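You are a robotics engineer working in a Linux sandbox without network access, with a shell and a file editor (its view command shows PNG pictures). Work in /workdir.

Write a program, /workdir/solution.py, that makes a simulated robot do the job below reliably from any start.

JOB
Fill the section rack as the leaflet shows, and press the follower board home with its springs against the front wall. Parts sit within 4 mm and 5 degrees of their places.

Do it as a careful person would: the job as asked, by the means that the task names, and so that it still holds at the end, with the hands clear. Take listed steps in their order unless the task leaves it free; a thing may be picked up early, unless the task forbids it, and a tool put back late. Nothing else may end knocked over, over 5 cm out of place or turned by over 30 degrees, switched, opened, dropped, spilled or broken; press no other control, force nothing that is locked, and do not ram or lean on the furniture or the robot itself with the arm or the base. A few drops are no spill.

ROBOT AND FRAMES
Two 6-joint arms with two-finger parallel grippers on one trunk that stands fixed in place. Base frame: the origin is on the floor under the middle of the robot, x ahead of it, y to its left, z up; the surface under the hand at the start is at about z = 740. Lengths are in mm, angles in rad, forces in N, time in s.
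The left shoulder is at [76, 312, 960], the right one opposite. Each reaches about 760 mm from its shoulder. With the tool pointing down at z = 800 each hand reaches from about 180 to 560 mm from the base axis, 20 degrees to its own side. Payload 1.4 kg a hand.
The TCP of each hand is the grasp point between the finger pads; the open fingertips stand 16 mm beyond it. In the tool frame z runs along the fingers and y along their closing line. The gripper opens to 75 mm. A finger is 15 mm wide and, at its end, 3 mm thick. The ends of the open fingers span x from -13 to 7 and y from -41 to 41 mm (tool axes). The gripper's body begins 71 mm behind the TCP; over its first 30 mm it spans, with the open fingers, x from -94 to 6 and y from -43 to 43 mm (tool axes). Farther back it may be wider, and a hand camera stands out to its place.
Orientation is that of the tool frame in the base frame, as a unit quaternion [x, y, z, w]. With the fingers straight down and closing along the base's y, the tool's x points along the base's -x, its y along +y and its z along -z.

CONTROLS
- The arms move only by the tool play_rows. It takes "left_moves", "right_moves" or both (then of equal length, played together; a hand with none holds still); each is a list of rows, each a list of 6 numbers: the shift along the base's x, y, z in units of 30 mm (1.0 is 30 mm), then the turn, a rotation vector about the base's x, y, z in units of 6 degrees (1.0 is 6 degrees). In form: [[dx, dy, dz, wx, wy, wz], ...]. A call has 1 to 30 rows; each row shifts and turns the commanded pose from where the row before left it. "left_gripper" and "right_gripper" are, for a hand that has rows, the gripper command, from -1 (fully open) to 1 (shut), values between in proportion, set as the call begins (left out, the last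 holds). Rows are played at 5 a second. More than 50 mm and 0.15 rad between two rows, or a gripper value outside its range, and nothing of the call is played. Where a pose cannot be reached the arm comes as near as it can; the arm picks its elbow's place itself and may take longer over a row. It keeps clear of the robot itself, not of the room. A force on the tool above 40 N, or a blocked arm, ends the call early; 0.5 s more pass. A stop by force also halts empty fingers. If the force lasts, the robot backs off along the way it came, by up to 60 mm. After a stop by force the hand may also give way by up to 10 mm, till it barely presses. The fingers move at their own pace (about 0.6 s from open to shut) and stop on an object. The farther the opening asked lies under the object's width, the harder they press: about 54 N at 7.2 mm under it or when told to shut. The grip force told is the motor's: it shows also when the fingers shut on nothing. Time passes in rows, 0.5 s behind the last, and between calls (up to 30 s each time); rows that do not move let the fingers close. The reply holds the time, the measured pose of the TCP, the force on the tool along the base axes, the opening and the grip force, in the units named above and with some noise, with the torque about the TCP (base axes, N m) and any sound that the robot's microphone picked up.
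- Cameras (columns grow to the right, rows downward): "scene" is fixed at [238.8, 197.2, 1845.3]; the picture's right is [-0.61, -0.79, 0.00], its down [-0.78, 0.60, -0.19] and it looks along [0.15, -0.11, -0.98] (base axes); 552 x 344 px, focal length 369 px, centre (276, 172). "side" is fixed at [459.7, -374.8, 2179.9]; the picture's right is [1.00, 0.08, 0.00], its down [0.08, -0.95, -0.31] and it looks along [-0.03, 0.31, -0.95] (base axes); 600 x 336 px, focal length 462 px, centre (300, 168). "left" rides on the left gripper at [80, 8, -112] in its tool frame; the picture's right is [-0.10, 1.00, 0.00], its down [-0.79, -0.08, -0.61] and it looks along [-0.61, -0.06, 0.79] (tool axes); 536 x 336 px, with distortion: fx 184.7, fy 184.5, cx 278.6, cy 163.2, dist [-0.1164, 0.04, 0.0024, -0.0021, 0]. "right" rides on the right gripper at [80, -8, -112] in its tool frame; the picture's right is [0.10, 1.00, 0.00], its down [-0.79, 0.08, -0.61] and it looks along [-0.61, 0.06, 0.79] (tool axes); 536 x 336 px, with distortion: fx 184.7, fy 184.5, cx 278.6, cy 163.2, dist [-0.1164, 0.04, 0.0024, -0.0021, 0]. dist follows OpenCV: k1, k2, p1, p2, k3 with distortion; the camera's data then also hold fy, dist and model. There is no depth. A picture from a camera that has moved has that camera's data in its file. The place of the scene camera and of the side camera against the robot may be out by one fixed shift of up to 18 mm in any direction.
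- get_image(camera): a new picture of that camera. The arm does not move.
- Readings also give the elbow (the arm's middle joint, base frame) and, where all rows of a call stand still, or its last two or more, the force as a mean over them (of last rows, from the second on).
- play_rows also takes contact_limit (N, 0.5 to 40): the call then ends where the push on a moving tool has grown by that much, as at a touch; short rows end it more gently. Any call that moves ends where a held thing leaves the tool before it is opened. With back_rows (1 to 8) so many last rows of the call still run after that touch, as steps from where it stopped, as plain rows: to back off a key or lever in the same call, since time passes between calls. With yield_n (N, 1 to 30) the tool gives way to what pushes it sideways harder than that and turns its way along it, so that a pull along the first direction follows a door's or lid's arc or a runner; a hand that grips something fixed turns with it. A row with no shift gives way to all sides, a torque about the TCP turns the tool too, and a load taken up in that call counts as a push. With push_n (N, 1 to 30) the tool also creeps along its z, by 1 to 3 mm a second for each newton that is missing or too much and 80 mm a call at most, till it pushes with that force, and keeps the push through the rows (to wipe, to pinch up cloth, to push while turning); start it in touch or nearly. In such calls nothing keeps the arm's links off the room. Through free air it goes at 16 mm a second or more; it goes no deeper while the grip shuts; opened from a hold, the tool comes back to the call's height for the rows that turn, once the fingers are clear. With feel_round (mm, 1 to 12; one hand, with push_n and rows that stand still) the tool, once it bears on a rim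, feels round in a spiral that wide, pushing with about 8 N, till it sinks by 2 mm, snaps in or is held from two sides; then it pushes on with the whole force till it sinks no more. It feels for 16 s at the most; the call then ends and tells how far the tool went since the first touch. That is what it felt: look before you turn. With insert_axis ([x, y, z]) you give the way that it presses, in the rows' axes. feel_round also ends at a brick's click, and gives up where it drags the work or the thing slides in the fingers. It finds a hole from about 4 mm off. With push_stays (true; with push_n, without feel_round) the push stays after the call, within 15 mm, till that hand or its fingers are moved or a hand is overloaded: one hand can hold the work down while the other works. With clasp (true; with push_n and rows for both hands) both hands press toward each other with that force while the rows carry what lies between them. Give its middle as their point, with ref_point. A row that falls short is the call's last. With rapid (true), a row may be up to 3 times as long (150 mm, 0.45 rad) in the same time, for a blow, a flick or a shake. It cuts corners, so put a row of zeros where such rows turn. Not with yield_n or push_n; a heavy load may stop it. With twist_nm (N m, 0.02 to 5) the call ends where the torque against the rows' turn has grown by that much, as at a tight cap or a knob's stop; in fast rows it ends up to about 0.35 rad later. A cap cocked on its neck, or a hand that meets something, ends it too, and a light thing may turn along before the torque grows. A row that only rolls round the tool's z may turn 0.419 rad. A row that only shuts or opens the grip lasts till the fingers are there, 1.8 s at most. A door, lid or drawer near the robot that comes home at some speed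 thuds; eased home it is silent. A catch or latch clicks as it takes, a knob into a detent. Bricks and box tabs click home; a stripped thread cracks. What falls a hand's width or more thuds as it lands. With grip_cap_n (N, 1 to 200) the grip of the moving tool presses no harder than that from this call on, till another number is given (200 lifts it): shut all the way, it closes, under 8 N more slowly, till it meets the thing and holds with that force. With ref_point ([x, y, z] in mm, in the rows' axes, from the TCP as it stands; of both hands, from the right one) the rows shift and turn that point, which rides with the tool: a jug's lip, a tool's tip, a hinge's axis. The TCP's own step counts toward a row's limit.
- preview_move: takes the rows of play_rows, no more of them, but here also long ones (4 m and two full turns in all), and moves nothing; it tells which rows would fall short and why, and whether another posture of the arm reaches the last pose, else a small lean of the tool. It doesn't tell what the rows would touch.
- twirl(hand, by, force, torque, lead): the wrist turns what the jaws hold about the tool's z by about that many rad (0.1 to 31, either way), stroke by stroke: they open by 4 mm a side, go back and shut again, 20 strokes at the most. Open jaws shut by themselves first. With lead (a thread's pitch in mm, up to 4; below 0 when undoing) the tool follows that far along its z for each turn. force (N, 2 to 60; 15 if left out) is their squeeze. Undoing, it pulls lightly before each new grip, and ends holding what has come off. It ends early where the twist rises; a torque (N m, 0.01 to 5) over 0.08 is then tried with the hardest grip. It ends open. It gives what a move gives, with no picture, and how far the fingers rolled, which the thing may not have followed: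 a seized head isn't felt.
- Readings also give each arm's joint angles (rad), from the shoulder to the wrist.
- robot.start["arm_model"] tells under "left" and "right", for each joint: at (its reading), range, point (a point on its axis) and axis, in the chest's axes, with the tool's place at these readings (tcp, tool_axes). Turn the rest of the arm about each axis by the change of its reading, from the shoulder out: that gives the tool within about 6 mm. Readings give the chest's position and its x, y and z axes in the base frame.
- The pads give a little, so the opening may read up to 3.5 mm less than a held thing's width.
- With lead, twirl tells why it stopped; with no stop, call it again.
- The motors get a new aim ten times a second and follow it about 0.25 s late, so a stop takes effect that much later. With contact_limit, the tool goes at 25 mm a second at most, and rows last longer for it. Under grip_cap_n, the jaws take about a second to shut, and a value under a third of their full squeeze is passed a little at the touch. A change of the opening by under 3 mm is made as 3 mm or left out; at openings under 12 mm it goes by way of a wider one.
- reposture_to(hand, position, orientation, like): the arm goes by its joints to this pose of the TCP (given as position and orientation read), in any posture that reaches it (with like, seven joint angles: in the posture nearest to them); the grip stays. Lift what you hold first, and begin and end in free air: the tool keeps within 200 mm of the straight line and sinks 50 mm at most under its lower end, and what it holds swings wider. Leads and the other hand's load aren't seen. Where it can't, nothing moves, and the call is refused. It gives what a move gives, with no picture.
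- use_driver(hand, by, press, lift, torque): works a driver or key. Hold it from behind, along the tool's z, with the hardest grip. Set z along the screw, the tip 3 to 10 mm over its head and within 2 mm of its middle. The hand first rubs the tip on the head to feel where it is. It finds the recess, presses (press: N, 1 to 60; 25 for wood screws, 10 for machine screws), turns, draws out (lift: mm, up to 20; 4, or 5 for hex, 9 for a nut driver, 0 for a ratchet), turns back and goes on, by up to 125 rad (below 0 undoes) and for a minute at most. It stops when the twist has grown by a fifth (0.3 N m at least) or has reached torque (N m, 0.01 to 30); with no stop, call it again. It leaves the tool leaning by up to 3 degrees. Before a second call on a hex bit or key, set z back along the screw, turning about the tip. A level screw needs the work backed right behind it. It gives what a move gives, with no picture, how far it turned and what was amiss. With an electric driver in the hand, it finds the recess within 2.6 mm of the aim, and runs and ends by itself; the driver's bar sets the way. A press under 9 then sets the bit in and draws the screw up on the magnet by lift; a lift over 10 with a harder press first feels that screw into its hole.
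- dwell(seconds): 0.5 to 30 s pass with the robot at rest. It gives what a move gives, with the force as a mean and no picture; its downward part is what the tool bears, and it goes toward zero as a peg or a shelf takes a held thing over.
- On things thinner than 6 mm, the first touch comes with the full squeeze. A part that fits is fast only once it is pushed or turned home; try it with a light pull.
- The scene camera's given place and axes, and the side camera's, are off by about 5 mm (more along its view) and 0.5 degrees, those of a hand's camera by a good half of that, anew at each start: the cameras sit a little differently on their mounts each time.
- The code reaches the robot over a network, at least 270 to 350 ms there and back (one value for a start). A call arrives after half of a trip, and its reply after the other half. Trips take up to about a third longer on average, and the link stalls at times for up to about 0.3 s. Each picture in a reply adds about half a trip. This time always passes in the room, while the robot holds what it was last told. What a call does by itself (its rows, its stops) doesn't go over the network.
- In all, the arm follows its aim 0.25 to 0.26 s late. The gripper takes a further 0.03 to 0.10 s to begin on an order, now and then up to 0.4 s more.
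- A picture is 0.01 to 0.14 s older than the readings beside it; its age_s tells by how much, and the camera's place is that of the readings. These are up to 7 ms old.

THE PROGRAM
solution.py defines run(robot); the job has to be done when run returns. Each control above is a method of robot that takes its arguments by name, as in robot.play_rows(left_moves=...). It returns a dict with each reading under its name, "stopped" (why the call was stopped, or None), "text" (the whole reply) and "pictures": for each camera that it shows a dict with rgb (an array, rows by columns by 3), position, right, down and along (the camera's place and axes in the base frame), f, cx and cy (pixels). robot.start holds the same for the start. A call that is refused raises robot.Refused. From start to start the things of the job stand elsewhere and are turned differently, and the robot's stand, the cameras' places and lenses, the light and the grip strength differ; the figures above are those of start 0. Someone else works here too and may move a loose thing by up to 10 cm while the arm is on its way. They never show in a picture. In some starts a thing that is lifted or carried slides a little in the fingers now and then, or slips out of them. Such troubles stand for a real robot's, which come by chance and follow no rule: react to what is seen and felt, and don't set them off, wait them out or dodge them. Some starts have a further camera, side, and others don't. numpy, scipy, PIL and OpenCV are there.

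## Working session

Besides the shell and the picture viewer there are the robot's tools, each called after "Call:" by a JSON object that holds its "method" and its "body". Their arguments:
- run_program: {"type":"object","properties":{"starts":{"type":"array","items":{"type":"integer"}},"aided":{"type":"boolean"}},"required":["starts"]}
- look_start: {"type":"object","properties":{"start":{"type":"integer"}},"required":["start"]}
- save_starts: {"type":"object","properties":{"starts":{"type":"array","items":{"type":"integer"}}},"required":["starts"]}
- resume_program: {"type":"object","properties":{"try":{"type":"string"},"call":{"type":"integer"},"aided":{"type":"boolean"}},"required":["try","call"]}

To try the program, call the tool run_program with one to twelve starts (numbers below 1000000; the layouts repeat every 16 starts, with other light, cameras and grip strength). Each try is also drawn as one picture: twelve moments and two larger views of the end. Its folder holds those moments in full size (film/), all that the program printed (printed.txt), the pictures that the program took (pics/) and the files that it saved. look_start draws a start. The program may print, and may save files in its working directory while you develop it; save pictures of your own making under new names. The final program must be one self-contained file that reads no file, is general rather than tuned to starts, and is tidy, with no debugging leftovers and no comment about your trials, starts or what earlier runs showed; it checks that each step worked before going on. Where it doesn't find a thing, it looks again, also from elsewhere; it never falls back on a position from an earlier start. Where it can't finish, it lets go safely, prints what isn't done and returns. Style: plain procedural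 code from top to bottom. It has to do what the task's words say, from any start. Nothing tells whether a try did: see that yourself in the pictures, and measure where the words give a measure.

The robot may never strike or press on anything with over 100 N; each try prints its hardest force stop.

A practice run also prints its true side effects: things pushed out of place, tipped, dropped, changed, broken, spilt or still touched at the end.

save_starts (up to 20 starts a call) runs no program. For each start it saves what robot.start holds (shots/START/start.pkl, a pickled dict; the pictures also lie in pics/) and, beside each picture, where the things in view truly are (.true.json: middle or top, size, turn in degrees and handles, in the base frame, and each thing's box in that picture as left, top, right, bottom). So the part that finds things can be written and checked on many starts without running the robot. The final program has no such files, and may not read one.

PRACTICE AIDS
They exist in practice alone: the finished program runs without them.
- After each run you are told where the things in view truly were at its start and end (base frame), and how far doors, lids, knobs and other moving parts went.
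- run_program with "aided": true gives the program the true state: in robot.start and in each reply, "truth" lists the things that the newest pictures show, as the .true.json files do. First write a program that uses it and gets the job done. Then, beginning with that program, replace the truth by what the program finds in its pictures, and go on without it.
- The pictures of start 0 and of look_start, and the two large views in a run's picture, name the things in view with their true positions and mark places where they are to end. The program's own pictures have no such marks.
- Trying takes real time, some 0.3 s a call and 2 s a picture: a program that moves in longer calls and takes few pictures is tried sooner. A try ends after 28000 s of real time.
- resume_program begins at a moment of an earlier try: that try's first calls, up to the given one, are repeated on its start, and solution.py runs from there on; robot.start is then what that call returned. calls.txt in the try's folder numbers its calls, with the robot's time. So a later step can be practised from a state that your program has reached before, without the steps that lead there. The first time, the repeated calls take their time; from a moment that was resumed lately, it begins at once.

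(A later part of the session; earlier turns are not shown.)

```bash
cd /workdir && ls && wc -l src/* && cat build.sh && cat src/10_geometry.py src/20_shapes.py
```

```text
__pycache__
aik.py
ba1.py
ba2.py
ba3.py
ba4.py
ba5.pkl
ba5.py
build.sh
core.py
ed.py
ex
ex.py
fit5.pkl
kin.py
lib0.py
mont.py
pics
plan_draw.py
retr.py
runs
shots
solution.py
src
src_old
src_v2
src_v3
src_v4
src_v5
start0
summ.py
t1.py
t10.py
t11.py
t12.py
t13.py
t14.py
t15.py
t16.py
t17.py
t18.py
t19.py
t2.py
t20.py
t21.py
t22.py
t3.py
t30.py
t31.py
t32.py
t33.py
t34.py
t35.py
t36.py
t37.py
t38.py
t39.py
t4.py
t40.py
t41.py
t42.py
t43.py
t44.py
t45.py
t46.py
t5.py
t50.py
t51.py
t52.py
t53.py
t54.py
t55.py
t6.py
t7.py
t8.py
t9.py
v
vis0.py
  182 src/10_geometry.py
  138 src/20_shapes.py
  314 src/30_vision.py
  196 src/35_search.py
  129 src/40_motion.py
   89 src/50_paths.py
  268 src/60_plan.py
  155 src/65_handle.py
  183 src/70_insert.py
  152 src/80_job.py
  143 src/dbg.py
 1949 total
#!/bin/bash
# dev build: sources + helpers + the given run file
cat /workdir/src/[0-8]*.py /workdir/src/dbg.py "$@" > /workdir/solution.py
python3 -m py_compile /workdir/solution.py
from itertools import islice, product

import cv2
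import numpy as np
from scipy.fft import fft2, ifft2
from scipy.ndimage import gaussian_filter
from scipy.spatial import cKDTree
from scipy.spatial.transform import Rotation

HANDS = ('left', 'right')
TABLE = 740.0
DOWN = np.diag([-1.0, 1.0, -1.0, 1.0])


class Trouble(Exception):
    """A step has not worked out."""


def need(condition, otherwise):
    if not condition:
        raise Trouble(otherwise)


# ---------------------------------------------------------------- poses

def pose(R=np.eye(3), p=(0, 0, 0)):
    M = np.eye(4)
    M[:3, :3], M[:3, 3] = R, p
    return M


def shift(x=0.0, y=0.0, z=0.0):
    return pose(p=(x, y, z))


def twist(v):
    """Pose from a shift (mm) and a rotation vector (rad)."""
    return pose(cv2.Rodrigues(np.array(v[3:], float))[0], v[:3])


def turn(x=0.0, y=0.0, z=0.0):
    """Pose from a rotation vector in degrees."""
    return twist(np.r_[0, 0, 0, np.radians([x, y, z])])


def about(axis, angles):
    """Poses turned about one axis (0, 1 or 2) by angles in rad."""
    M = np.zeros(np.shape(angles) + (4, 4)) + np.eye(4)
    a, b = (axis + 1) % 3, (axis + 2) % 3
    M[..., a, a] = M[..., b, b] = np.cos(angles)
    M[..., b, a], M[..., a, b] = np.sin(angles), -np.sin(angles)
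    return M


def untwist(M):
    return np.r_[M[:3, 3], Rotation.from_matrix(M[:3, :3]).as_rotvec()]


def inverse(M):
    return pose(M[:3, :3].T, -M[:3, :3].T @ M[:3, 3])


def carry(M):
    """The matrix that takes a twist in the frame M to the same motion as a twist in M's parent frame."""
    A = np.kron(np.eye(2), M[:3, :3])
    A[:3, 3:] = np.cross(M[:3, 3], M[:3, :3].T).T
    return A


def apply(M, points):
    return np.asarray(points, float) @ np.swapaxes(M[..., :3, :3], -1, -2) + M[..., None, :3, 3]


def spread_of(x, y, z, about_x, about_y, about_z):
    return np.r_[x, y, z, np.radians([about_x, about_y, about_z])]


def yaw_of(M):
    return np.degrees(np.arctan2(M[1, 0], M[0, 0]))


def upright(M, z):
    return shift(M[0, 3], M[1, 3], z) @ turn(z=yaw_of(M))


def grid(x0, x1, y0, y1, z0, z1, step=20.0):
    axes = [np.linspace(a, b, int(np.ceil((b - a) / step)) + 1) for a, b in ((x0, x1), (y0, y1), (z0, z1))]
    return np.stack(np.meshgrid(*axes), -1).reshape(-1, 3)


def between(A, B, step=10.0):
    """Poses on the straight way from A to B, without A."""
    v = untwist(inverse(A) @ B)
    n = int(max(np.linalg.norm(v[:3]), 200 * np.linalg.norm(v[3:])) / step) + 1
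    return np.array([A @ twist(v * k / n) for k in range(1, n + 1)])


# ---------------------------------------------------------------- arms

SIDE = {'left': 1, 'right': -1}
Q_LOW = np.array([-2.583, -1.536, 0.035, -1.536, 0.035, -2.059])
Q_HIGH = np.array([3.019, 2.059, 3.054, 1.536, 3.107, 2.059])
UPPER_ARM, FOREARM, FOREARM_BEND = 264.0, np.hypot(245, 60), np.arctan2(60, 245)
WRIST_LINK, WRIST_TO_TCP = 74.0, np.array([44.0, 0.0, 166.35])


def other(hand):
    return HANDS[hand == 'left']


def shoulder(hand):
    return np.array([60.0, 300.0 * SIDE[hand], 960.0])


def forward(hand, q):
    """Tool poses for joint angles (..., 6)."""
    s, q = SIDE[hand], np.asarray(q, float)
    heading, fore = -s * q[..., 0], q[..., 1] + q[..., 2] - FOREARM_BEND
    lean = np.pi - q[..., 1] - q[..., 2] - q[..., 3]
    r = 20 + UPPER_ARM * np.sin(q[..., 1]) + FOREARM * np.sin(fore) + WRIST_LINK * np.sin(lean)
    z = UPPER_ARM * np.cos(q[..., 1]) + FOREARM * np.cos(fore) - WRIST_LINK * np.cos(lean)
    M = about(2, heading) @ about(1, -lean) @ about(0, s * (q[..., 4] - np.pi / 2)) @ about(2, s * q[..., 5]) @ DOWN
    M[..., :3, 3] = (np.stack([r * np.cos(heading), r * np.sin(heading), z], -1)
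                     + shoulder(hand) + M[..., :3, :3] @ WRIST_TO_TCP)
    return M


def backward(hand, M):
    """Joint angles for tool poses (..., 4, 4); the elbow is past its end where they are too far."""
    s, R = SIDE[hand], M[..., :3, :3]
    w = M[..., :3, 3] - R @ WRIST_TO_TCP - shoulder(hand)
    heading = np.arctan2(w[..., 1], w[..., 0])
    c, n, d = np.cos(heading), np.sin(heading), R[..., 2]
    lean = np.arctan2(d[..., 0] * c + d[..., 1] * n, -d[..., 2])
    r = np.hypot(w[..., 0], w[..., 1]) - 20 - WRIST_LINK * np.sin(lean)
    z = w[..., 2] + WRIST_LINK * np.cos(lean)
    bend = np.arccos(np.clip((r * r + z * z - UPPER_ARM ** 2 - FOREARM ** 2) / (2 * UPPER_ARM * FOREARM), -1, 1))
    q2 = np.arctan2(r, z) - np.arctan2(FOREARM * np.sin(bend), UPPER_ARM + FOREARM * np.cos(bend))
    q3 = np.where(bend > 0.2, bend + FOREARM_BEND, -1.0)
    q4 = np.pi - lean - q2 - bend - FOREARM_BEND
    q5 = np.pi / 2 + s * np.arcsin(np.clip(d[..., 1] * c - d[..., 0] * n, -1, 1))
    x0 = np.stack([-np.cos(lean) * c, -np.cos(lean) * n, -np.sin(lean)], -1)
    q6 = -s * np.arctan2((np.cross(x0, R[..., 0]) * d).sum(-1), (x0 * R[..., 0]).sum(-1))
    return np.stack([-s * heading, q2, q3, q4, q5, q6], -1)


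def slack(q):
    """How far (rad) the joints are from their nearest end."""
    return np.minimum(q - Q_LOW, Q_HIGH - q).min(-1)


def loads(q):
    """The arm's own weight on shoulder, elbow and wrist, each about 1 when stretched out."""
    upper, fore, hand = np.sin(q[..., 1]), np.sin(q[..., 1] + q[..., 2] - 0.15), np.sin(q[..., 1:4].sum(-1))
    return np.stack([0.55 * upper + 0.4 * fore + 0.1 * hand, 0.8 * fore + 0.25 * hand, hand], -1)


# An arm's calibration: where the hand truly is, against what the motors read.
OFFSET, SAG, BASE, MOUNT, TRIM = slice(0, 6), slice(6, 9), slice(9, 15), slice(15, 21), slice(21, 27)
TRIM_SPREAD = spread_of(0.6, 0.6, 0.6, 0.2, 0.2, 0.2)
ARM_SPREAD = np.r_[np.radians([0.6, 0.8, 0.8, 3.5, 2.5, 3.0]), np.radians([0.5] * 3), spread_of(12, 8, 4, 0.4, 0.6, 0.1),
                   spread_of(2, 2, 3, 0.3, 0.3, 0.3), TRIM_SPREAD]


def joint_error(cal, q):
    error = np.zeros_like(q) + cal[OFFSET]
    error[..., 1:4] += cal[SAG] * (loads(q) - [0.6, 0.7, 0.0])
    return error


def base_of(hand, cal):
    return shift(*shoulder(hand)) @ twist(cal[BASE]) @ shift(*-shoulder(hand))


def true_tool(hand, cal, q):
    return base_of(hand, cal) @ forward(hand, q + joint_error(cal, q)) @ twist(cal[TRIM])


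def joints_for(hand, cal, M):
    """Motor angles that put the tool truly at M."""
    q = backward(hand, inverse(base_of(hand, cal)) @ M @ inverse(twist(cal[TRIM])))
    return q - joint_error(cal, q - cal[OFFSET])


# ---------------------------------------------------------------- shapes
# Each thing has its origin in the middle of its foot, x along its length and z up.
# The rack's x runs along the separators and its front wall is at -y. The follower's springs are at its -y.

RACK_HEIGHT, RACK_FLOOR, RACK_INNER = 116.0, 6.0, (109.0, 114.0)
SLOTS = (62.4, 11.0, -40.4)
HALF = {'rack': (121, 125), 'section': (54, 24), 'lying section': (54, 54), 'separator': (113, 1), 'follower': (108, 5),
        'stand': (118, 40)}
HEIGHT = {'rack': RACK_HEIGHT, 'section': 108.0, 'lying section': 48.0, 'separator': 88.0, 'follower': 108.0}
FOOT = {kind: TABLE + 8 * (kind in ('separator', 'follower')) for kind in HEIGHT}
NOTCH = 19.4
PLAIN, TOP, GROOVE = 0, 1, 2

# A finger from its tip back: z, thickness and the x of its slanted edge, in the tool frame.
FINGER = np.array([(16, 2.5, -3), (0, 6.5, -9), (-20, 12.5, -25), (-40, 20.5, -43), (-52, 24, -60), (-62, 24, -94)])


def box(x0, x1, y0, y1, z0, z1):
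    return [(x0, y0, z0), (x1, y1, z1)]


def outline(x, y, z, style):
    """A level rectangle, run so that its inside lies to the left."""
    c = [(-x, -y, z), (x, -y, z), (x, y, z), (-x, y, z)]
    return [(c[k], c[(k + 1) % 4], style) for k in range(4)]


def shape_of(kind):
    """Edges (from, to, style) and solid boxes of a thing."""
    (x, y), h = HALF[kind], HEIGHT[kind]
    edges = outline(x, y, 0, PLAIN) + [((s * x, t * y, 0), (s * x, t * y, h), PLAIN) for s in (-1, 1) for t in (-1, 1)]
    boxes = [box(-x, x, -y, y, 0, h)]
    if kind == 'rack':
        a, b = RACK_INNER
        edges += outline(x, y, h, TOP) + [(q, p, style) for p, q, style in outline(a, b, h, TOP)]
        boxes = [box(-x, -a, -y, y, 0, h), box(a, x, -y, y, 0, h), box(-a, a, -y, -b, 0, h), box(-a, a, b, y, 0, h),
                 box(-14, 14, -b, b, 0, RACK_FLOOR), box(-a, -93, -b, b, 0, RACK_FLOOR), box(93, a, -b, b, 0, RACK_FLOOR)]
        for s in (-1, 1):
            edges += [((s * 14, -s * b, RACK_FLOOR), (s * 14, s * b, RACK_FLOOR), TOP),
                      ((s * 93, s * b, RACK_FLOOR), (s * 93, -s * b, RACK_FLOOR), TOP),
                      ((16, s * b, 0), (91, s * b, 0), PLAIN), ((-16, s * b, 0), (-91, s * b, 0), PLAIN)]
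            edges += [((s * a, slot, 22), (s * a, slot, h - 8), GROOVE) for slot in SLOTS]
    elif kind == 'section':
        edges = [e for e in edges if e[0][0] == e[1][0]]
        boxes = [box(-x, x, -NOTCH, NOTCH, 0, h), box(-x, -46, -y, y, 0, h), box(46, x, -y, y, 0, h)]
        for s in (-1, 1):
            edges += [((s * x, -s * y, h), (s * x, s * y, h), TOP),
                      ((s * 36, s * NOTCH, h), (-s * 36, s * NOTCH, h), TOP),
                      ((s * 53, s * y, h), (s * 47, s * y, h), TOP), ((-s * 47, s * y, h), (-s * 53, s * y, h), TOP),
                      ((s * 36, s * NOTCH, 0), (-s * 36, s * NOTCH, 0), PLAIN)]
    elif kind == 'lying section':
        edges = [e for e in edges if e[0][0] == e[1][0]]
        boxes = [box(-x, x, -y, y, 0, 24), box(-x, -51, -y, y, 0, h), box(51, x, -y, y, 0, h),
                 box(-x, x, -y, -51, 0, 24 + NOTCH), box(-x, x, 51, y, 0, 24 + NOTCH)]
        edges += outline(51, 51, 24.3, PLAIN)
        for s in (-1, 1):
            edges += [((s * x, -s * y, h), (s * x, s * y, h), TOP),
                      ((s * 36, s * y, 24 + NOTCH), (-s * 36, s * y, 24 + NOTCH), TOP),
                      ((s * 36, s * y, 24 - NOTCH), (-s * 36, s * y, 24 - NOTCH), PLAIN)]
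    else:
        edges += outline(x, y, h, TOP)
    return edges, boxes


def sampled(kind, step=5.0):
    """Points along the edges of a thing with their directions and styles, and its boxes."""
    edges, boxes = shape_of(kind)
    points, along, styles, numbers = [], [], [], []
    for number, (p, q, style) in enumerate(edges):
        d = np.subtract(q, p)
        n = max(2, int(np.linalg.norm(d) / step))
        points += [p + d * (k + 0.5) / n for k in range(n)]
        along += [d / np.linalg.norm(d)] * n
        styles += [style] * n
        numbers += [number] * n
    return {'points': np.array(points), 'along': np.array(along), 'style': np.array(styles),
            'edge': np.array(numbers), 'boxes': np.array(boxes, float)}


SHAPES = {kind: sampled(kind) for kind in HEIGHT}


def finger_points(side, opening):
    return np.array([(x, side * (opening / 2 + y), z) for z, thick, back in FINGER
                     for x in (back, 7) for y in (0, thick)], float)


def hand_boxes(opening):
    w = opening / 2
    return np.array([box(-94, 8, -46, 46, -220, -62), box(60, 102, -28, 28, -133, -89), box(-10, 7, -w - 7, w + 7, -5, 16),
                     box(-30, 7, -w - 14, w + 14, -25, -5), box(-62, 7, -w - 24, w + 24, -62, -25)], float)


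BODY = np.r_[grid(-94, 8, -46, 46, -101, -62), grid(55, 107, -33, 33, -138, -84), grid(-80, -8, -36, 36, -200, -125, 40)]
CORNERS = [(x, s * y, z) for s in (-1, 1)
           for x, y, z in ((102, 28, -133), (102, 28, -89), (-94, 46, -62), (-25, 42, -20), (0, 32, 16), (-80, 0, -200))]


def hand_points(opening):
    z = np.linspace(16, -62, 27)
    thick, back = (np.interp(-z, -FINGER[:, 0], FINGER[:, k]) for k in (1, 2))
    return np.concatenate([BODY] + [np.c_[7 + (back - 7) * u, side * (opening / 2 + thick * v), z]
                                    for side in (-1, 1) for u, v in ((0, 0), (0, 1), (0.5, 0.5), (1, 0))])


def body_room(hand, q):
    """How far the hand and its camera keep from the robot's shoulders and from the wider deck below them."""
    X = apply(forward(hand, q), CORNERS)
    return np.minimum(np.maximum(X[..., 0] - 170, X[..., 2] - 910), X[..., 0] - 110).min(-1)


def thing_points(kind):
    (x, y), h = HALF[kind], HEIGHT[kind]
    return grid(-x, x, -y, y, 0, h, 15.0)


def foot_points(kind):
    x, y = HALF[kind]
    return grid(-x, x, -y, y, 0, 0, 15.0)


def clearance(points, solids):
    """Least distance of points (..., n, 3) from the table and from solids (kind, pose); below 0 inside."""
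    least = points[..., 2].min(-1) - TABLE
    for kind, M in solids:
        local = apply(inverse(M), points)
        for low, high in SHAPES[kind]['boxes']:
            out = np.abs(local - (low + high) / 2) - (high - low) / 2
            least = np.minimum(least, (np.linalg.norm(np.maximum(out, 0), axis=-1) + np.minimum(out.max(-1), 0)).min(-1))
    return least


def gap(points, kind, M):
    """Least level distance of points (..., n, 3) from the ground that a thing covers."""
    out = np.abs(apply(inverse(M), points)[..., :2]) - HALF[kind]
    return np.linalg.norm(np.maximum(out, 0), axis=-1).min(-1)
```

```bash
cd /workdir && cat src/30_vision.py
```

```text
# ---------------------------------------------------------------- pictures

def project(view, X):
    """Pixels of points in the camera's frame, and their derivatives by those points."""
    z = np.maximum(X[:, 2], 1.0)
    x, y = X[:, 0] / z, X[:, 1] / z
    k1, k2, p1, p2, k3 = view['dist']
    r2 = np.minimum(x * x + y * y, 9.0)
    g, dg = 1 + r2 * (k1 + r2 * (k2 + r2 * k3)), 2 * (k1 + r2 * (2 * k2 + 3 * r2 * k3))
    uv = np.c_[x * g + 2 * p1 * x * y + p2 * (r2 + 2 * x * x), y * g + p1 * (r2 + 2 * y * y) + 2 * p2 * x * y]
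    a, b, c = g + dg * x * x, dg * x * y, g + dg * y * y
    D = np.stack([np.c_[a, b, -a * x - b * y], np.c_[b, c, -b * x - c * y]], 1) / z[:, None, None]
    return uv * view['focal'] + view['centre'], D * view['focal'][:, None]


def camera_of(picture):
    axes = np.array([picture['right'], picture['down'], picture['along']]).T
    return pose(Rotation.from_matrix(axes).as_matrix(), picture['position'])


def smoothed(rgb):
    image = cv2.GaussianBlur(rgb.astype(np.float32), (0, 0), 0.6)
    return image * (190 / np.percentile(image, 97))


def make_view(W, hand, picture):
    """A hand camera's picture with the arms' joints and the pixels that its own gripper leaves free."""
    joints = dict(W['joints'])
    joints[hand] = backward(hand, camera_of(picture) @ inverse(W['mount'][hand]))
    view = {'hand': hand, 'joints': joints, 'opening': dict(W['opening']), 'rgb': picture['rgb'],
            'image': smoothed(picture['rgb']), 'dist': picture['dist'], 'focal': np.array([picture['f'], picture['fy']]),
            'centre': np.array([picture['cx'], picture['cy']]) - 0.5}
    free = np.ones(view['image'].shape[:2], np.uint8)
    body = [(x, y, z) for x in (-40, 8) for y in (-46, 46) for z in (-62, -125)]
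    to_camera = inverse(W['mount'][hand] @ twist(W['cal'][hand][MOUNT]))
    for points in (finger_points(-1, W['opening'][hand]), finger_points(1, W['opening'][hand]), body):
        uv = project(view, apply(to_camera, points))[0]
        cv2.fillConvexPoly(free, cv2.convexHull(np.round(uv).astype(np.int32)), 0)
    view['free'] = cv2.erode(free, np.ones((7, 7), np.uint8), borderValue=0)
    return view


def pixels_at(image, uv):
    u, v = np.clip(uv + 0.5, 0, np.subtract(image.shape[1::-1], 1)).astype(int).T
    return image[v, u]


def is_free(view, uv):
    return pixels_at(view['free'], uv) > 0


def is_hidden(points, eye, solids, beyond=1.0):
    """Which rays from the eye meet one of the solids (boxes, pose) before they reach their points."""
    hidden = np.zeros(len(points), bool)
    for boxes, M in solids:
        back = inverse(M)
        start = apply(back, [eye])
        ray = (apply(back, points) - start + 1e-9).T[:, None]
        t0, t1 = (boxes[:, 0] + 0.2 - start).T[..., None] / ray, (boxes[:, 1] - 0.2 - start).T[..., None] / ray
        enter, leave = np.minimum(t0, t1).max(0), np.maximum(t0, t1).min(0)
        hidden |= ((enter < leave) & (leave > 0) & (enter < beyond)).any(0)
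    return hidden


def find_edges(view, uv, normal, style, reach):
    """Offset (px) of the likeliest picture edge along each normal, and a weight for it."""
    steps = np.arange(-np.ceil(reach.max()) - 2.5, np.ceil(reach.max()) + 2.6, 0.5)
    colour = 0
    for aside in (-1.2, 0, 1.2):
        xy = uv[:, None] + normal[:, None] * steps[:, None] + aside * (normal[:, ::-1] * [1, -1])[:, None]
        xy = xy.astype(np.float32)
        colour = colour + cv2.remap(view['image'], xy[..., 0], xy[..., 1], cv2.INTER_LINEAR,
                                    borderMode=cv2.BORDER_REPLICATE) / 3
    change = colour[:, 6:-2] - colour[:, 2:-6]
    strength = np.linalg.norm(change, axis=2)
    strength = np.where(((style == TOP) & (reach > 3))[:, None] & (change[..., 0] > 0), 0.25 * strength, strength)
    groove = 1.5 * (colour[:, :-8, 0] + colour[:, 8:, 0] - 2 * colour[:, 4:-4, 0])
    strength = np.where((style == GROOVE)[:, None], np.maximum(groove, 0), strength)
    steps = steps[5:-5]
    before, here, after = strength[:, :-2], strength[:, 1:-1], strength[:, 2:]
    score = ((here >= before) & (here > after) & (np.abs(steps) <= reach[:, None])) * np.minimum(here, 40)
    score = score * np.exp(-(steps / reach[:, None]) ** 2)
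    at = np.arange(len(uv)), score.argmax(1)
    fine = 0.25 * (before[at] - after[at]) / np.minimum(before[at] - 2 * here[at] + after[at], -1e-6)
    return steps[at[1]] + np.clip(fine, -0.25, 0.25), np.clip((here[at] - 5) / 14, 0, 1) * (score[at] > 0)


# ---------------------------------------------------------------- the estimate of arms and things
# One Kalman filter holds both arms' calibrations and the poses of all things. A held thing's pose is
# kept in its tool's frame.

ARM_AT = {'left': slice(0, 27), 'right': slice(27, 54)}


def standing(kind, mm, degrees):
    """How unsure the pose of a thing is that stands on the table or in its stand."""
    sway = {'separator': 1.5, 'follower': 0.8}.get(kind, 0.05)
    return spread_of(mm, mm, 0.1, sway, 0.05, degrees)


def unsettle(W, things, frame, spread):
    """Allow for these things having moved together, by a twist of a frame given beside their poses."""
    A = np.zeros((len(W['cov']), 6))
    for thing in things:
        A[thing['at']] = carry(inverse(thing['pose']) @ frame) * spread
    W['cov'] = W['cov'] + A @ A.T


def put_at(W, thing, M, spread, frame=None):
    """Forget what was known of a thing's pose."""
    thing['pose'] = M
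    W['cov'][thing['at'], :] = W['cov'][:, thing['at']] = 0
    unsettle(W, [thing], M if frame is None else frame, spread)


def add_thing(W, kind, M, spread):
    n = len(W['cov'])
    W['cov'] = np.pad(W['cov'], (0, 6))
    thing = {'at': slice(n, n + 6), 'kind': kind, 'hand': None, 'place': None, 'seen': (0, 0.0)}
    put_at(W, thing, M, spread)
    W['things'].append(thing)
    return thing


def forget(W, things):
    kept = [t for t in W['things'] if t not in things]
    at = np.r_[tuple(ARM_AT.values()) + tuple(t['at'] for t in kept)]
    W['things'], W['cov'] = kept, W['cov'][np.ix_(at, at)]
    for number, thing in enumerate(kept):
        thing['at'] = slice(54 + 6 * number, 60 + 6 * number)


def rack_of(W):
    return W['things'][0]


def held_by(W, hand):
    return next((t for t in W['things'] if t['hand'] == hand), None)


def free_hands(W):
    return [hand for hand in HANDS if not held_by(W, hand)]


def placed(W):
    return [t for t in W['things'] if t['place'] is not None and not t['hand']]


def loose(W, kind=None):
    return [t for t in W['things'][1:] if t['place'] is None and not t['hand'] and kind in (None, t['kind'])]


def moved_to(W, thing, M, spread):
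    """Note that a standing thing is now at about M. The rack takes its parts along."""
    things = [thing] + placed(W) * (thing['kind'] == 'rack')
    motion = twist(untwist(M @ inverse(thing['pose'])))
    for t in things:
        t['pose'] = motion @ t['pose']
    unsettle(W, things, M, spread)


def tool_of(W, hand):
    return true_tool(hand, W['cal'][hand], W['joints'][hand])


def pose_of(W, thing):
    return tool_of(W, thing['hand']) @ thing['pose'] if thing['hand'] else thing['pose']


def eye_of(W, view):
    hand = view['hand']
    cal = W['cal'][hand]
    return true_tool(hand, cal, view['joints'][hand]) @ W['mount'][hand] @ twist(cal[MOUNT])


def tool_slopes(hand, cal, q):
    """The tool's twist in its own frame per unit of each calibration value."""
    moved = inverse(true_tool(hand, cal, q)) @ np.array([true_tool(hand, cal + d, q) for d in np.eye(len(cal)) * 1e-5])
    return np.c_[moved[:, :3, 3], moved[:, 2, 1], moved[:, 0, 2], moved[:, 1, 0]].T / 1e-5


def slopes_in(M, points, pull):
    """Change of pull . point per twist of the frame M, for points that ride in it."""
    local = pull @ M[:3, :3]
    return np.c_[local, np.cross(apply(inverse(M), points), local)]


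def edge_points(W, view, things, dx):
    """The edge points of things that a view should show, with the estimate moved by dx."""
    hand = view['hand']
    if 'slopes' not in view:
        view['slopes'] = {h: tool_slopes(h, W['cal'][h], view['joints'][h]) for h in HANDS}
    cal = {h: W['cal'][h] + dx[ARM_AT[h]] for h in HANDS}
    tools = {h: true_tool(h, cal[h], view['joints'][h]) for h in HANDS}
    eye = tools[hand] @ W['mount'][hand] @ twist(cal[hand][MOUNT])
    poses = {id(t): tools.get(t['hand'], np.eye(4)) @ t['pose'] @ twist(dx[t['at']]) for t in W['things']}
    frames = [poses[id(t)] for t in things]
    shapes = [SHAPES[t['kind']] for t in things]
    owner = np.repeat(np.arange(len(things)), [len(shape['edge']) for shape in shapes])
    points = np.concatenate([apply(M, shape['points']) for M, shape in zip(frames, shapes)])
    along = np.concatenate([shape['along'] @ M[:3, :3].T for M, shape in zip(frames, shapes)])
    style, edge = (np.concatenate([shape[key] for shape in shapes]) for key in ('style', 'edge'))
    X = apply(inverse(eye), points)
    uv, D = project(view, X)
    tangent = np.einsum('nij,nj->ni', D, along @ eye[:3, :3])
    length = np.linalg.norm(tangent, axis=1)
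    keep = (X[:, 2] > 20) & (length > 0.15) & is_free(view, uv)
    solids = [(SHAPES[t['kind']]['boxes'], poses[id(t)]) for t in W['things']]
    solids += [(hand_boxes(view['opening'][h]), tools[h]) for h in HANDS if h != hand]
    keep[keep] = ~is_hidden(points[keep], eye[:3, 3], solids)
    for number, t in enumerate(things):
        if t['kind'] == 'separator':
            # of a thin board's twin edges only the outline counts, and its ends don't when it is seen edge-on
            if abs(apply(inverse(frames[number]), [eye[:3, 3]])[0, 1]) < 30:
                keep &= (owner != number) | (np.abs(along @ frames[number][:3, 0]) > 0.9)
            mine = keep & (owner == number)
            keep[mine] = ~is_hidden(points[mine], eye[:3, 3], [(shapes[number]['boxes'], frames[number])], np.inf)
    points, owner = points[keep], owner[keep]
    normal = tangent[keep, ::-1] * [-1, 1] / length[keep, None]
    pull = np.einsum('ni,nij->nj', normal, D[keep]) @ eye[:3, :3].T
    J = np.zeros((len(points), len(dx)))
    J[:, ARM_AT[hand]] = -slopes_in(tools[hand], points, pull) @ view['slopes'][hand]
    J[:, ARM_AT[hand]][:, MOUNT] = -slopes_in(eye, points, pull)
    for number, t in enumerate(things):
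        mine, carrier = owner == number, t['hand']
        if carrier:
            J[mine, ARM_AT[carrier]] += slopes_in(tools[carrier], points[mine], pull[mine]) @ view['slopes'][carrier]
        J[mine, t['at']] = slopes_in(frames[number], points[mine], pull[mine])
    return uv[keep], normal, style[keep], J, owner, edge[keep]


def fit(W, views, things, dx, reaches):
    """Move the estimate until the things' edges lie on those of the views.

    Returns the move, the new covariance, and each thing's count of points and share of matched ones."""
    prior = np.linalg.inv(W['cov'])
    for limit in reaches:
        rows = []
        for view in views:
            uv, normal, style, J, owner, edge = edge_points(W, view, things, dx)
            if len(uv):
                doubt = np.sqrt(((J @ W['cov']) * J).sum(1))
                reach = np.clip(3 * doubt + 1, 2, limit)
                offset, weight = find_edges(view, uv, normal, style, reach)
                # points of one edge share their errors
                _, group, size = np.unique(owner * 100 + edge, return_inverse=True, return_counts=True)
                rows.append((J, offset, weight, owner, reach, 1 / (0.25 + 0.06 * size[group])))
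        if not rows:
            return dx, W['cov'], [(0, 0.0)] * len(things)
        J, offset, weight, owner, reach, trust = (np.concatenate(column) for column in zip(*rows))
        step = np.zeros_like(dx)
        for _ in range(4):
            w = trust * weight / (1 + ((offset - J @ step) / (reach / 3)) ** 2)
            information = prior + J.T @ (J * w[:, None])
            step = np.linalg.solve(information, J.T @ (w * offset) - prior @ dx)
        dx = dx + step
    match = np.minimum(2 * weight, 1) * np.exp(-(offset - J @ step) ** 2)
    seen = [(int((owner == k).sum()), match[owner == k].sum() / max(1, (owner == k).sum())) for k in range(len(things))]
    return dx, np.linalg.inv(information), seen


def age_trims(W, joints):
    """The small remainder of an arm's calibration holds only near the posture where it was seen."""
    for hand in HANDS:
        keep = np.exp(-0.03 - np.linalg.norm(joints[hand] - W['trimmed_at'][hand]) / 0.4)
        at = slice(ARM_AT[hand].start + TRIM.start, ARM_AT[hand].stop)
        W['cal'][hand][TRIM] *= keep
        W['cov'][at, :] *= keep
        W['cov'][:, at] *= keep
        W['cov'][at, at] += np.diag((1 - keep ** 2) * TRIM_SPREAD ** 2)
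    W['trimmed_at'] = joints


def merit(seen):
    return sum(count * (share - 0.3) for count, share in seen)


def is_seen(thing, least=0.45):
    count, share = thing['seen']
    return count >= 15 and share > least


def update(W, views, things, tries=1):
    """Take views of one moment into the estimate. Things that don't show where expected are left out."""
    age_trims(W, views[0]['joints'])
    root = np.linalg.cholesky(W['cov'])
    starts = [root @ W['random'].normal(size=len(root)) * (k > 0) for k in range(tries)]
    dx, cov, seen = max((fit(W, views, things, start, (14, 9, 6, 4, 2.5, 2)) for start in starts),
                        key=lambda result: merit(result[2]))
    for thing, result in zip(things, seen):
        thing['seen'] = result
    good = [t for t in things if is_seen(t)]
    if good:
        dx, cov, _ = fit(W, views, good, dx, (2.5, 2))
        W['cov'] = (cov + cov.T) / 2
        for hand in HANDS:
            W['cal'][hand] += dx[ARM_AT[hand]]
        for thing in W['things']:
            thing['pose'] = thing['pose'] @ twist(dx[thing['at']])
    return merit(seen)


def fork(W):
    """A copy of the estimate to try something on."""
    return dict(W, cal={hand: W['cal'][hand].copy() for hand in HANDS}, cov=W['cov'].copy(),
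                things=[dict(thing) for thing in W['things']])


def adopt(W, trial):
    for thing, copy in zip(W['things'], trial['things']):
        thing.update(copy)
    W.update(trial, things=W['things'])
```

```bash
cd /workdir && cat src/35_search.py src/40_motion.py
```

```text
# ---------------------------------------------------------------- finding things

CELL = 2.0
AREA = np.stack(np.meshgrid(np.arange(100, 868, CELL), np.arange(-640, 640, CELL)), -1)
COUNT = {'separator': 3, 'section': 8, 'follower': 1}
APART = {'rack': (0, 0), 'section': (54, 24), 'lying section': (40, 40), 'separator': (123, 11), 'follower': (118, 15)}


def edges_in(image, faint):
    """A picture's edges as numbers under 1 with the doubled direction of their slope as phase."""
    step = ((cv2.Sobel(image, -1, 1, 0) + 1j * cv2.Sobel(image, -1, 0, 1)) ** 2).sum(-1)
    return step / (np.abs(step) + faint ** 2)


def likeness(W, views, kind, poses):
    """How well the edges of a thing at each of many poses lie on those of the views, to within some 2 mm."""
    points, along, total = SHAPES[kind]['points'][::2], SHAPES[kind]['along'][::2], 0
    for view in views:
        M = inverse(eye_of(W, view)) @ poses
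        X = apply(M, points).reshape(-1, 3)
        uv, D = project(view, X)
        way = np.einsum('nij,nj->ni', D, (along @ M[:, :3, :3].swapaxes(1, 2)).reshape(-1, 3)) @ [1, 1j]
        blur = 1.2 * view['focal'][0] / np.linalg.norm(X[::50], axis=1).mean()
        edges = gaussian_filter(edges_in(view['image'], 45), blur) * view['free']
        match = -(pixels_at(edges, uv) * np.conj(way / (np.abs(way) + 0.1)) ** 2).real * (X[:, 2] > 20)
        total = total + match.reshape(len(poses), -1).mean(1)
    return total


def apart(kind, poses, M):
    """How far the corners of a thing at each of the poses are from where they are at M."""
    x, y = HALF[kind]
    corners = [(x, y, 0), (-x, -y, 0), (x, -y, HEIGHT[kind]), (-x, y, HEIGHT[kind])]
    return np.linalg.norm(apply(poses, corners) - apply(M, corners), axis=-1).max(-1)


def likeliest(W, views, kind, poses):
    """The numbers of up to three poses that match the views best and differ from each other."""
    scores, found = likeness(W, views, kind, poses), []
    least = 0.85 * scores.max()
    while len(found) < 3 and scores.max() > least:
        found.append(scores.argmax())
        scores[apart(kind, poses, poses[found[-1]]) < 7] = -np.inf
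    return found


def edge_map(W, views, kind):
    """Edges at the height of a thing's top, summed over views, with their doubled direction as phase.

    A separator's top is a thin light line."""
    points = np.c_[AREA.reshape(-1, 2), np.full(AREA.size // 2, FOOT[kind] + HEIGHT[kind])]
    edges, cover = 0, 0
    for view in views:
        X = apply(inverse(eye_of(W, view)), points)
        uv = project(view, X)[0]
        sharp = np.clip((620 - np.linalg.norm(X, axis=1)) / 200, 0, 1) * (X[:, 2] > 20) * is_free(view, uv)
        uv, sharp = uv.reshape(AREA.shape).astype(np.float32), sharp.reshape(AREA.shape[:2])
        image = cv2.remap(view['image'], uv[..., 0], uv[..., 1], cv2.INTER_LINEAR)
        found = edges_in(image, 90)
        if kind == 'separator':
            red, line = image[..., 0], 0
            for way in np.exp(1j * np.arange(8) * np.pi / 8):
                sides = [cv2.warpAffine(red, np.c_[np.eye(2), [d * way.real, d * way.imag]], red.shape[::-1]) for d in (-2, 2)]
                line = line + np.maximum(red - np.maximum(*sides), 0) * way ** 2
            found = 0.5 * found + line / (np.abs(line) + 12)
        edges, cover = edges + sharp * found, cover + sharp
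    return edges / (cover + 1)


def footprint(kind, M, margin):
    """The cells of the search area that a thing covers."""
    return (np.abs((AREA - M[:2, 3]) @ M[:2, :2]) < np.add(HALF[kind], margin)).all(-1)


def candidates(W, views, kind, count, blur=0.5):
    """The (score, pose) where the top of a further standing thing best matches the views."""
    edges = gaussian_filter(edge_map(W, views, kind), blur).astype(np.complex64)
    for thing in W['things']:
        edges[footprint(thing['kind'], pose_of(W, thing), 4)] = 0
    shape = sampled(kind, CELL)
    top = (shape['style'] == TOP) & (shape['points'][:, 2] > HEIGHT[kind] - 5)
    points, along = shape['points'][top], shape['along'][top]
    weight = np.ones(len(points)) / len(points)
    if kind == 'separator':
        # a mere line must end where the board does
        beyond = np.array([(s * x, 0, 0) for s in (-1, 1) for x in np.arange(120, 160, CELL)])
        points, along = np.r_[points, beyond], np.r_[along, 0 * beyond + [1, 0, 0]]
        weight = np.r_[weight, np.full(len(beyond), -0.7 / len(beyond))]
    edges, best, yaws = fft2(edges), np.zeros(edges.shape), np.zeros(edges.shape)
    for yaw in np.arange(0, 90 if kind == 'rack' else 180, 4 if 'section' in kind else 1.5):
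        cells, way = np.round(apply(turn(z=yaw), points) / CELL).astype(int), apply(turn(z=yaw), along)
        template = np.zeros(edges.shape, np.complex64)
        np.add.at(template, (cells[:, 1], cells[:, 0]), -weight * (way[:, 0] + 1j * way[:, 1]) ** 2)
        score = ifft2(edges * np.conj(fft2(template))).real
        best, yaws = np.maximum(best, score), np.where(score > best, yaw, yaws)
    found = []
    for _ in range(count):
        at = np.unravel_index(best.argmax(), best.shape)
        found.append((best[at], shift(*AREA[at], FOOT[kind]) @ turn(z=yaws[at])))
        best[footprint(kind, found[-1][1], APART[kind])] = 0
    return found


def best_turn(W, views, kind, M, angles):
    """A thing's pose turned by that of the angles at which its edges match the views best."""
    results = []
    for angle in angles:
        trial = fork(W)
        thing = add_thing(trial, kind, M @ turn(z=angle), standing(kind, 1, 0.3) * (1 if kind == 'rack' else 3))
        results.append((merit(fit(trial, views, [thing], np.zeros(len(trial['cov'])), (8, 5, 3, 2.5, 2))[2]), angle))
    return M @ turn(z=max(results)[1])


def find_rack(W, views):
    """Find the rack with cameras that are still far off, and calibrate them on it."""
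    seeds = []
    for view in views:
        for _, M in candidates(W, [view], 'rack', 2, 2.0):
            for angle in (0, 90):
                trial = fork(W)
                rack = add_thing(trial, 'rack', M @ turn(z=angle), standing('rack', 40, 5))
                seeds.append((update(trial, [view], [rack]), view, trial))
    _, first, trial = max(seeds, key=lambda seed: seed[0])
    rack, shown = rack_of(trial), set()
    rest = [view for view in views if view is not first]
    rest.sort(key=lambda view: (view['hand'] != first['hand'], -len(edge_points(trial, view, [rack], 0 * trial['cov'][0])[0])))
    for view in rest:
        if update(trial, [view], [rack], 6 if view['hand'] in shown else 24) > 100:
            shown.add(view['hand'])
    if len(shown) < 2:
        return False
    # only the slots tell the rack's front from its back
    put_at(trial, rack, best_turn(dict(trial, things=[]), views, 'rack', rack['pose'], (0, 180)), standing('rack', 1, 0.3))
    W.update(trial)
    return True


def shown_in(W, views, things):
    """Take views one by one into the estimate, and tell which things any of them shows well."""
    shown = []
    for view in views:
        update(W, [view], things, 2)
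        shown += [t for t in things if is_seen(t, 0.6) and t not in shown]
    return shown


def find_rack_again(W, views):
    """Look for the rack at its last place and then all over the table. It may have parts in it."""
    rack = rack_of(W)
    for M in [rack['pose']] + [M for _, M in candidates(dict(W, things=[]), views, 'rack', 3, 1.5)]:
        trial = fork(W)
        M = M @ turn(z=90 * round(yaw_of(inverse(M) @ rack['pose']) / 90))
        moved_to(trial, rack_of(trial), M, standing('rack', 4, 2))
        dx, _, seen = fit(trial, views, [rack_of(trial)], np.zeros(len(W['cov'])), (10, 7, 5, 3, 2.5, 2))
        if seen[0][1] > 0.55:
            moved_to(W, rack, M @ twist(dx[rack['at']]), standing('rack', 2, 1))
            return True
    return False


def spring_sign(W, views, M):
    """How clearly the views show two dark springs on the -y face of a follower at M; below 0 on a plain face."""
    springs = apply(M, [(x, -13, z) for x in (-66, 66) for z in (55, 65, 75)])
    board = apply(M, [(x, -5.5, z) for x in (-25, 25) for z in (55, 65, 75)])
    solids = [(SHAPES[t['kind']]['boxes'], t['pose']) for t in W['things']]
    ratios = []
    for view in views:
        eye = eye_of(W, view)
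        if apply(inverse(M), [eye[:3, 3]])[0, 1] < -60:
            red, shown = [], True
            for points in (springs, board):
                X = apply(inverse(eye), points)
                uv = project(view, X)[0].astype(np.float32)
                red.append(cv2.remap(view['image'], uv[None, :, 0], uv[None, :, 1], cv2.INTER_LINEAR)[0, :, 0])
                shown = shown & (X[:, 2] > 20) & is_free(view, uv) & ~is_hidden(points, eye[:3, 3], solids)
            ratios += list((red[0] / (red[1] + 1))[shown])
    return 0.8 - np.median(ratios) if len(ratios) > 3 else 0.0


def find_parts(W, views):
    """Find anew all parts that aren't in the rack. Returns whether none is missing."""
    forget(W, loose(W))
    for kind, least in (('section', 0.42), ('follower', 0.45), ('separator', 0.3), ('lying section', 0.3)):
        part = kind.split()[-1]
        missing = COUNT[part] - sum(t['kind'] == part for t in W['things'])
        found = [M for score, M in candidates(W, views, kind, missing) if score > least] if missing else []
        if kind == 'follower':
            found = [max(M, M @ turn(z=180), key=lambda N: spring_sign(W, views, N)) for M in found]
        if kind == 'lying section':
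            found = [best_turn(W, views, kind, M, (0, 90)) for M in found]
        things = [add_thing(W, kind, M, standing(kind, 4, 2)) for M in found]
        if things and kind != 'separator':
            shown_in(W, views, things)
    return len(W['things']) > sum(COUNT.values())


# ---------------------------------------------------------------- moving
# A joint moves only once its command leads it by a friction band. Each move adds that lead, and
# learns from where the joint came to rest.

BAND = np.radians([0.45, 0.75, 0.55, 0.8, 0.7, 0.8])
BAND_PER_LOAD = np.radians([0.8, 0.6, 0.0])
SCATTER = np.radians([0.07, 0.14, 0.17, 0.17, 0.1, 0.1])
JOINT_SETS = [[j for j in range(6) if bits >> j & 1] for bits in range(1, 64)]
TIP_MARKS = np.array([(40, 0, 10), (-40, 0, 10), (0, 0, -30)], float)


def read(W, reply):
    """Take in a reply. The coarse joint readings are sharpened by the fine reading of the tool's place."""
    W['reading'] = reply
    for hand in HANDS:
        q = np.delete(reply[hand + '_joint angles'], 2)
        places = forward(hand, q + np.eye(7, 6, -1) * 1e-4)[:, :3, 3]
        J = (places[1:] - places[0]).T / 1e-4
        W['joints'][hand] = q + J.T @ np.linalg.solve(J @ J.T + 1e4 * np.eye(3), reply[hand + '_position'] - places[0])
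        W['opening'][hand] = reply[hand + '_gripper_width']


def new_world(robot):
    W = {'robot': robot, 'joints': {}, 'opening': {}, 'things': [], 'random': np.random.default_rng(0),
         'cal': {hand: np.zeros(len(ARM_SPREAD)) for hand in HANDS}, 'cov': np.diag(np.tile(ARM_SPREAD, 2) ** 2),
         'lead': {hand: np.zeros((2, 6)) for hand in HANDS}}
    for cal in W['cal'].values():
        cal[SAG], cal[BASE] = np.radians([0.4, -0.1, 0.6]), spread_of(0, 0, 0, 0, -0.5, 0)
    read(W, robot.start)
    W['trimmed_at'] = dict(W['joints'])
    W['command'] = {hand: forward(hand, W['joints'][hand]) for hand in HANDS}
    W['mount'] = {hand: inverse(W['command'][hand]) @ camera_of(robot.start['pictures'][hand]) for hand in HANDS}
    return W


def lead_for(W, hand, q, way):
    """What to add to the command of joints that go up (1), down (-1) or are to rest (0)."""
    band = BAND.copy()
    band[1:4] += BAND_PER_LOAD * np.abs(loads(q))
    down, up = W['lead'][hand]
    return way * band + np.where(way > 0, up, np.where(way < 0, down, (up + down) / 2))


def play(W, hand, commands):
    """Send joint commands as rows."""
    rows, last = [], W['command'][hand]
    for M in forward(hand, np.clip(commands, Q_LOW + 0.004, Q_HIGH - 0.004)):
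        for step in between(last, M, 29.0 if np.linalg.norm(M[:3, 3] - last[:3, 3]) < 49 else 25.0):
            # the robot takes rows to 0.1 mm and 0.0001 rad
            moved = np.round(step[:3, 3] - last[:3, 3], 1)
            turned = np.round(untwist(step @ inverse(last))[3:], 4)
            rows.append(np.r_[moved / 30, np.degrees(turned) / 6].tolist())
            last = pose(twist(np.r_[0, 0, 0, turned])[:3, :3] @ last[:3, :3], last[:3, 3] + moved)
    for first in range(0, len(rows), 30):
        reply = W['robot'].play_rows(**{hand + '_moves': rows[first:first + 30]})
        read(W, reply)
        W['command'][hand] = forward(hand, W['joints'][hand])
        need(not reply['stopped'] and 'out of reach' not in reply['text'], f"the {hand} arm stopped short: {reply['stopped']}")
    W['command'][hand] = last


def follow(W, hand, path, learn=False):
    """Lead the joints along a path of motor angles, one row each."""
    held, way, commands = W['joints'][hand], np.zeros(6), []
    for q in path:
        moving = np.abs(q - held) > 0.0006
        way, held = np.where(moving, np.sign(q - held), way), np.where(moving, q, held)
        commands.append(q + lead_for(W, hand, q, way))
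    goal = path[-1]
    play(W, hand, np.array(commands + [commands[-1]] * 3 + [goal + lead_for(W, hand, goal, np.zeros(6))]))
    if learn:
        missed = np.clip(goal - W['joints'][hand], -0.01, 0.01) * [way < 0, way > 0]
        W['lead'][hand] = np.clip(W['lead'][hand] + 0.6 * missed, -0.02, 0.02)


def go_through(W, hand, tools, step=15.0, learn=False):
    """Take the tool in straight lines through poses."""
    tools = [tool_of(W, hand)] + tools
    path = joints_for(hand, W['cal'][hand], np.concatenate([between(A, B, step) for A, B in zip(tools, tools[1:])]))
    need(slack(path).min() > -0.02, f'a pose is out of the {hand} arm\'s reach')
    follow(W, hand, path, learn)


def misses(M, goal, marks):
    """The ways (mm) that marks on the tool have to go from M to the goal; height counts half."""
    return (apply(goal, marks) - apply(M, marks)) * [1, 1, 0.5]


def error_to(W, hand, goal, marks=TIP_MARKS):
    return np.linalg.norm(misses(tool_of(W, hand), goal, marks), axis=1).max()


def nudge(W, hand, goal, marks):
    """Motor angles that bring the marks near the goal by moving few joints."""
    q, here = W['joints'][hand], tool_of(W, hand)
    miss = misses(here, goal, marks).ravel()
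    J = misses(here, true_tool(hand, W['cal'][hand], q + np.eye(6) * 1e-4), marks).reshape(6, -1).T / 1e-4
    nudges = [(np.inf, q)]
    for joints in JOINT_SETS:
        dq = np.zeros(6)
        dq[joints] = np.linalg.solve(J[:, joints].T @ J[:, joints] + 400 * np.eye(len(joints)), J[:, joints].T @ miss)
        if slack(q + dq) > 0:
            nudges.append((((miss - J @ dq) ** 2).sum() + 0.3 * ((J * SCATTER)[:, joints] ** 2).sum(), q + dq))
    return min(nudges, key=lambda result: result[0])[1]


def settle(W, hand, goal, within, marks=TIP_MARKS):
    """Bring marks on the tool to where they are at the goal. Where it sticks, it hops."""
    for attempt in range(12):
        error = error_to(W, hand, goal, marks)
        if error < within:
            return
        if error > 3.5 and attempt % 4 == 3:
            go_through(W, hand, [shift(z=9) @ tool_of(W, hand), shift(z=9) @ goal, shift(z=3) @ goal], 5)
        elif error > 6:
            go_through(W, hand, [goal], learn=True)
        else:
            follow(W, hand, [nudge(W, hand, goal, marks)], learn=True)
    need(error_to(W, hand, goal, marks) < 5, f'the {hand} hand does not come to its goal')


def set_grip(W, hand, opening):
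    read(W, W['robot'].play_rows(**{hand + '_moves': [[0] * 6] * 5, hand + '_gripper': max(-1.0, 1 - opening / 37.5)}))


def snap(W, hand):
    return make_view(W, hand, W['robot'].get_image(camera=hand)['pictures'][hand])
```

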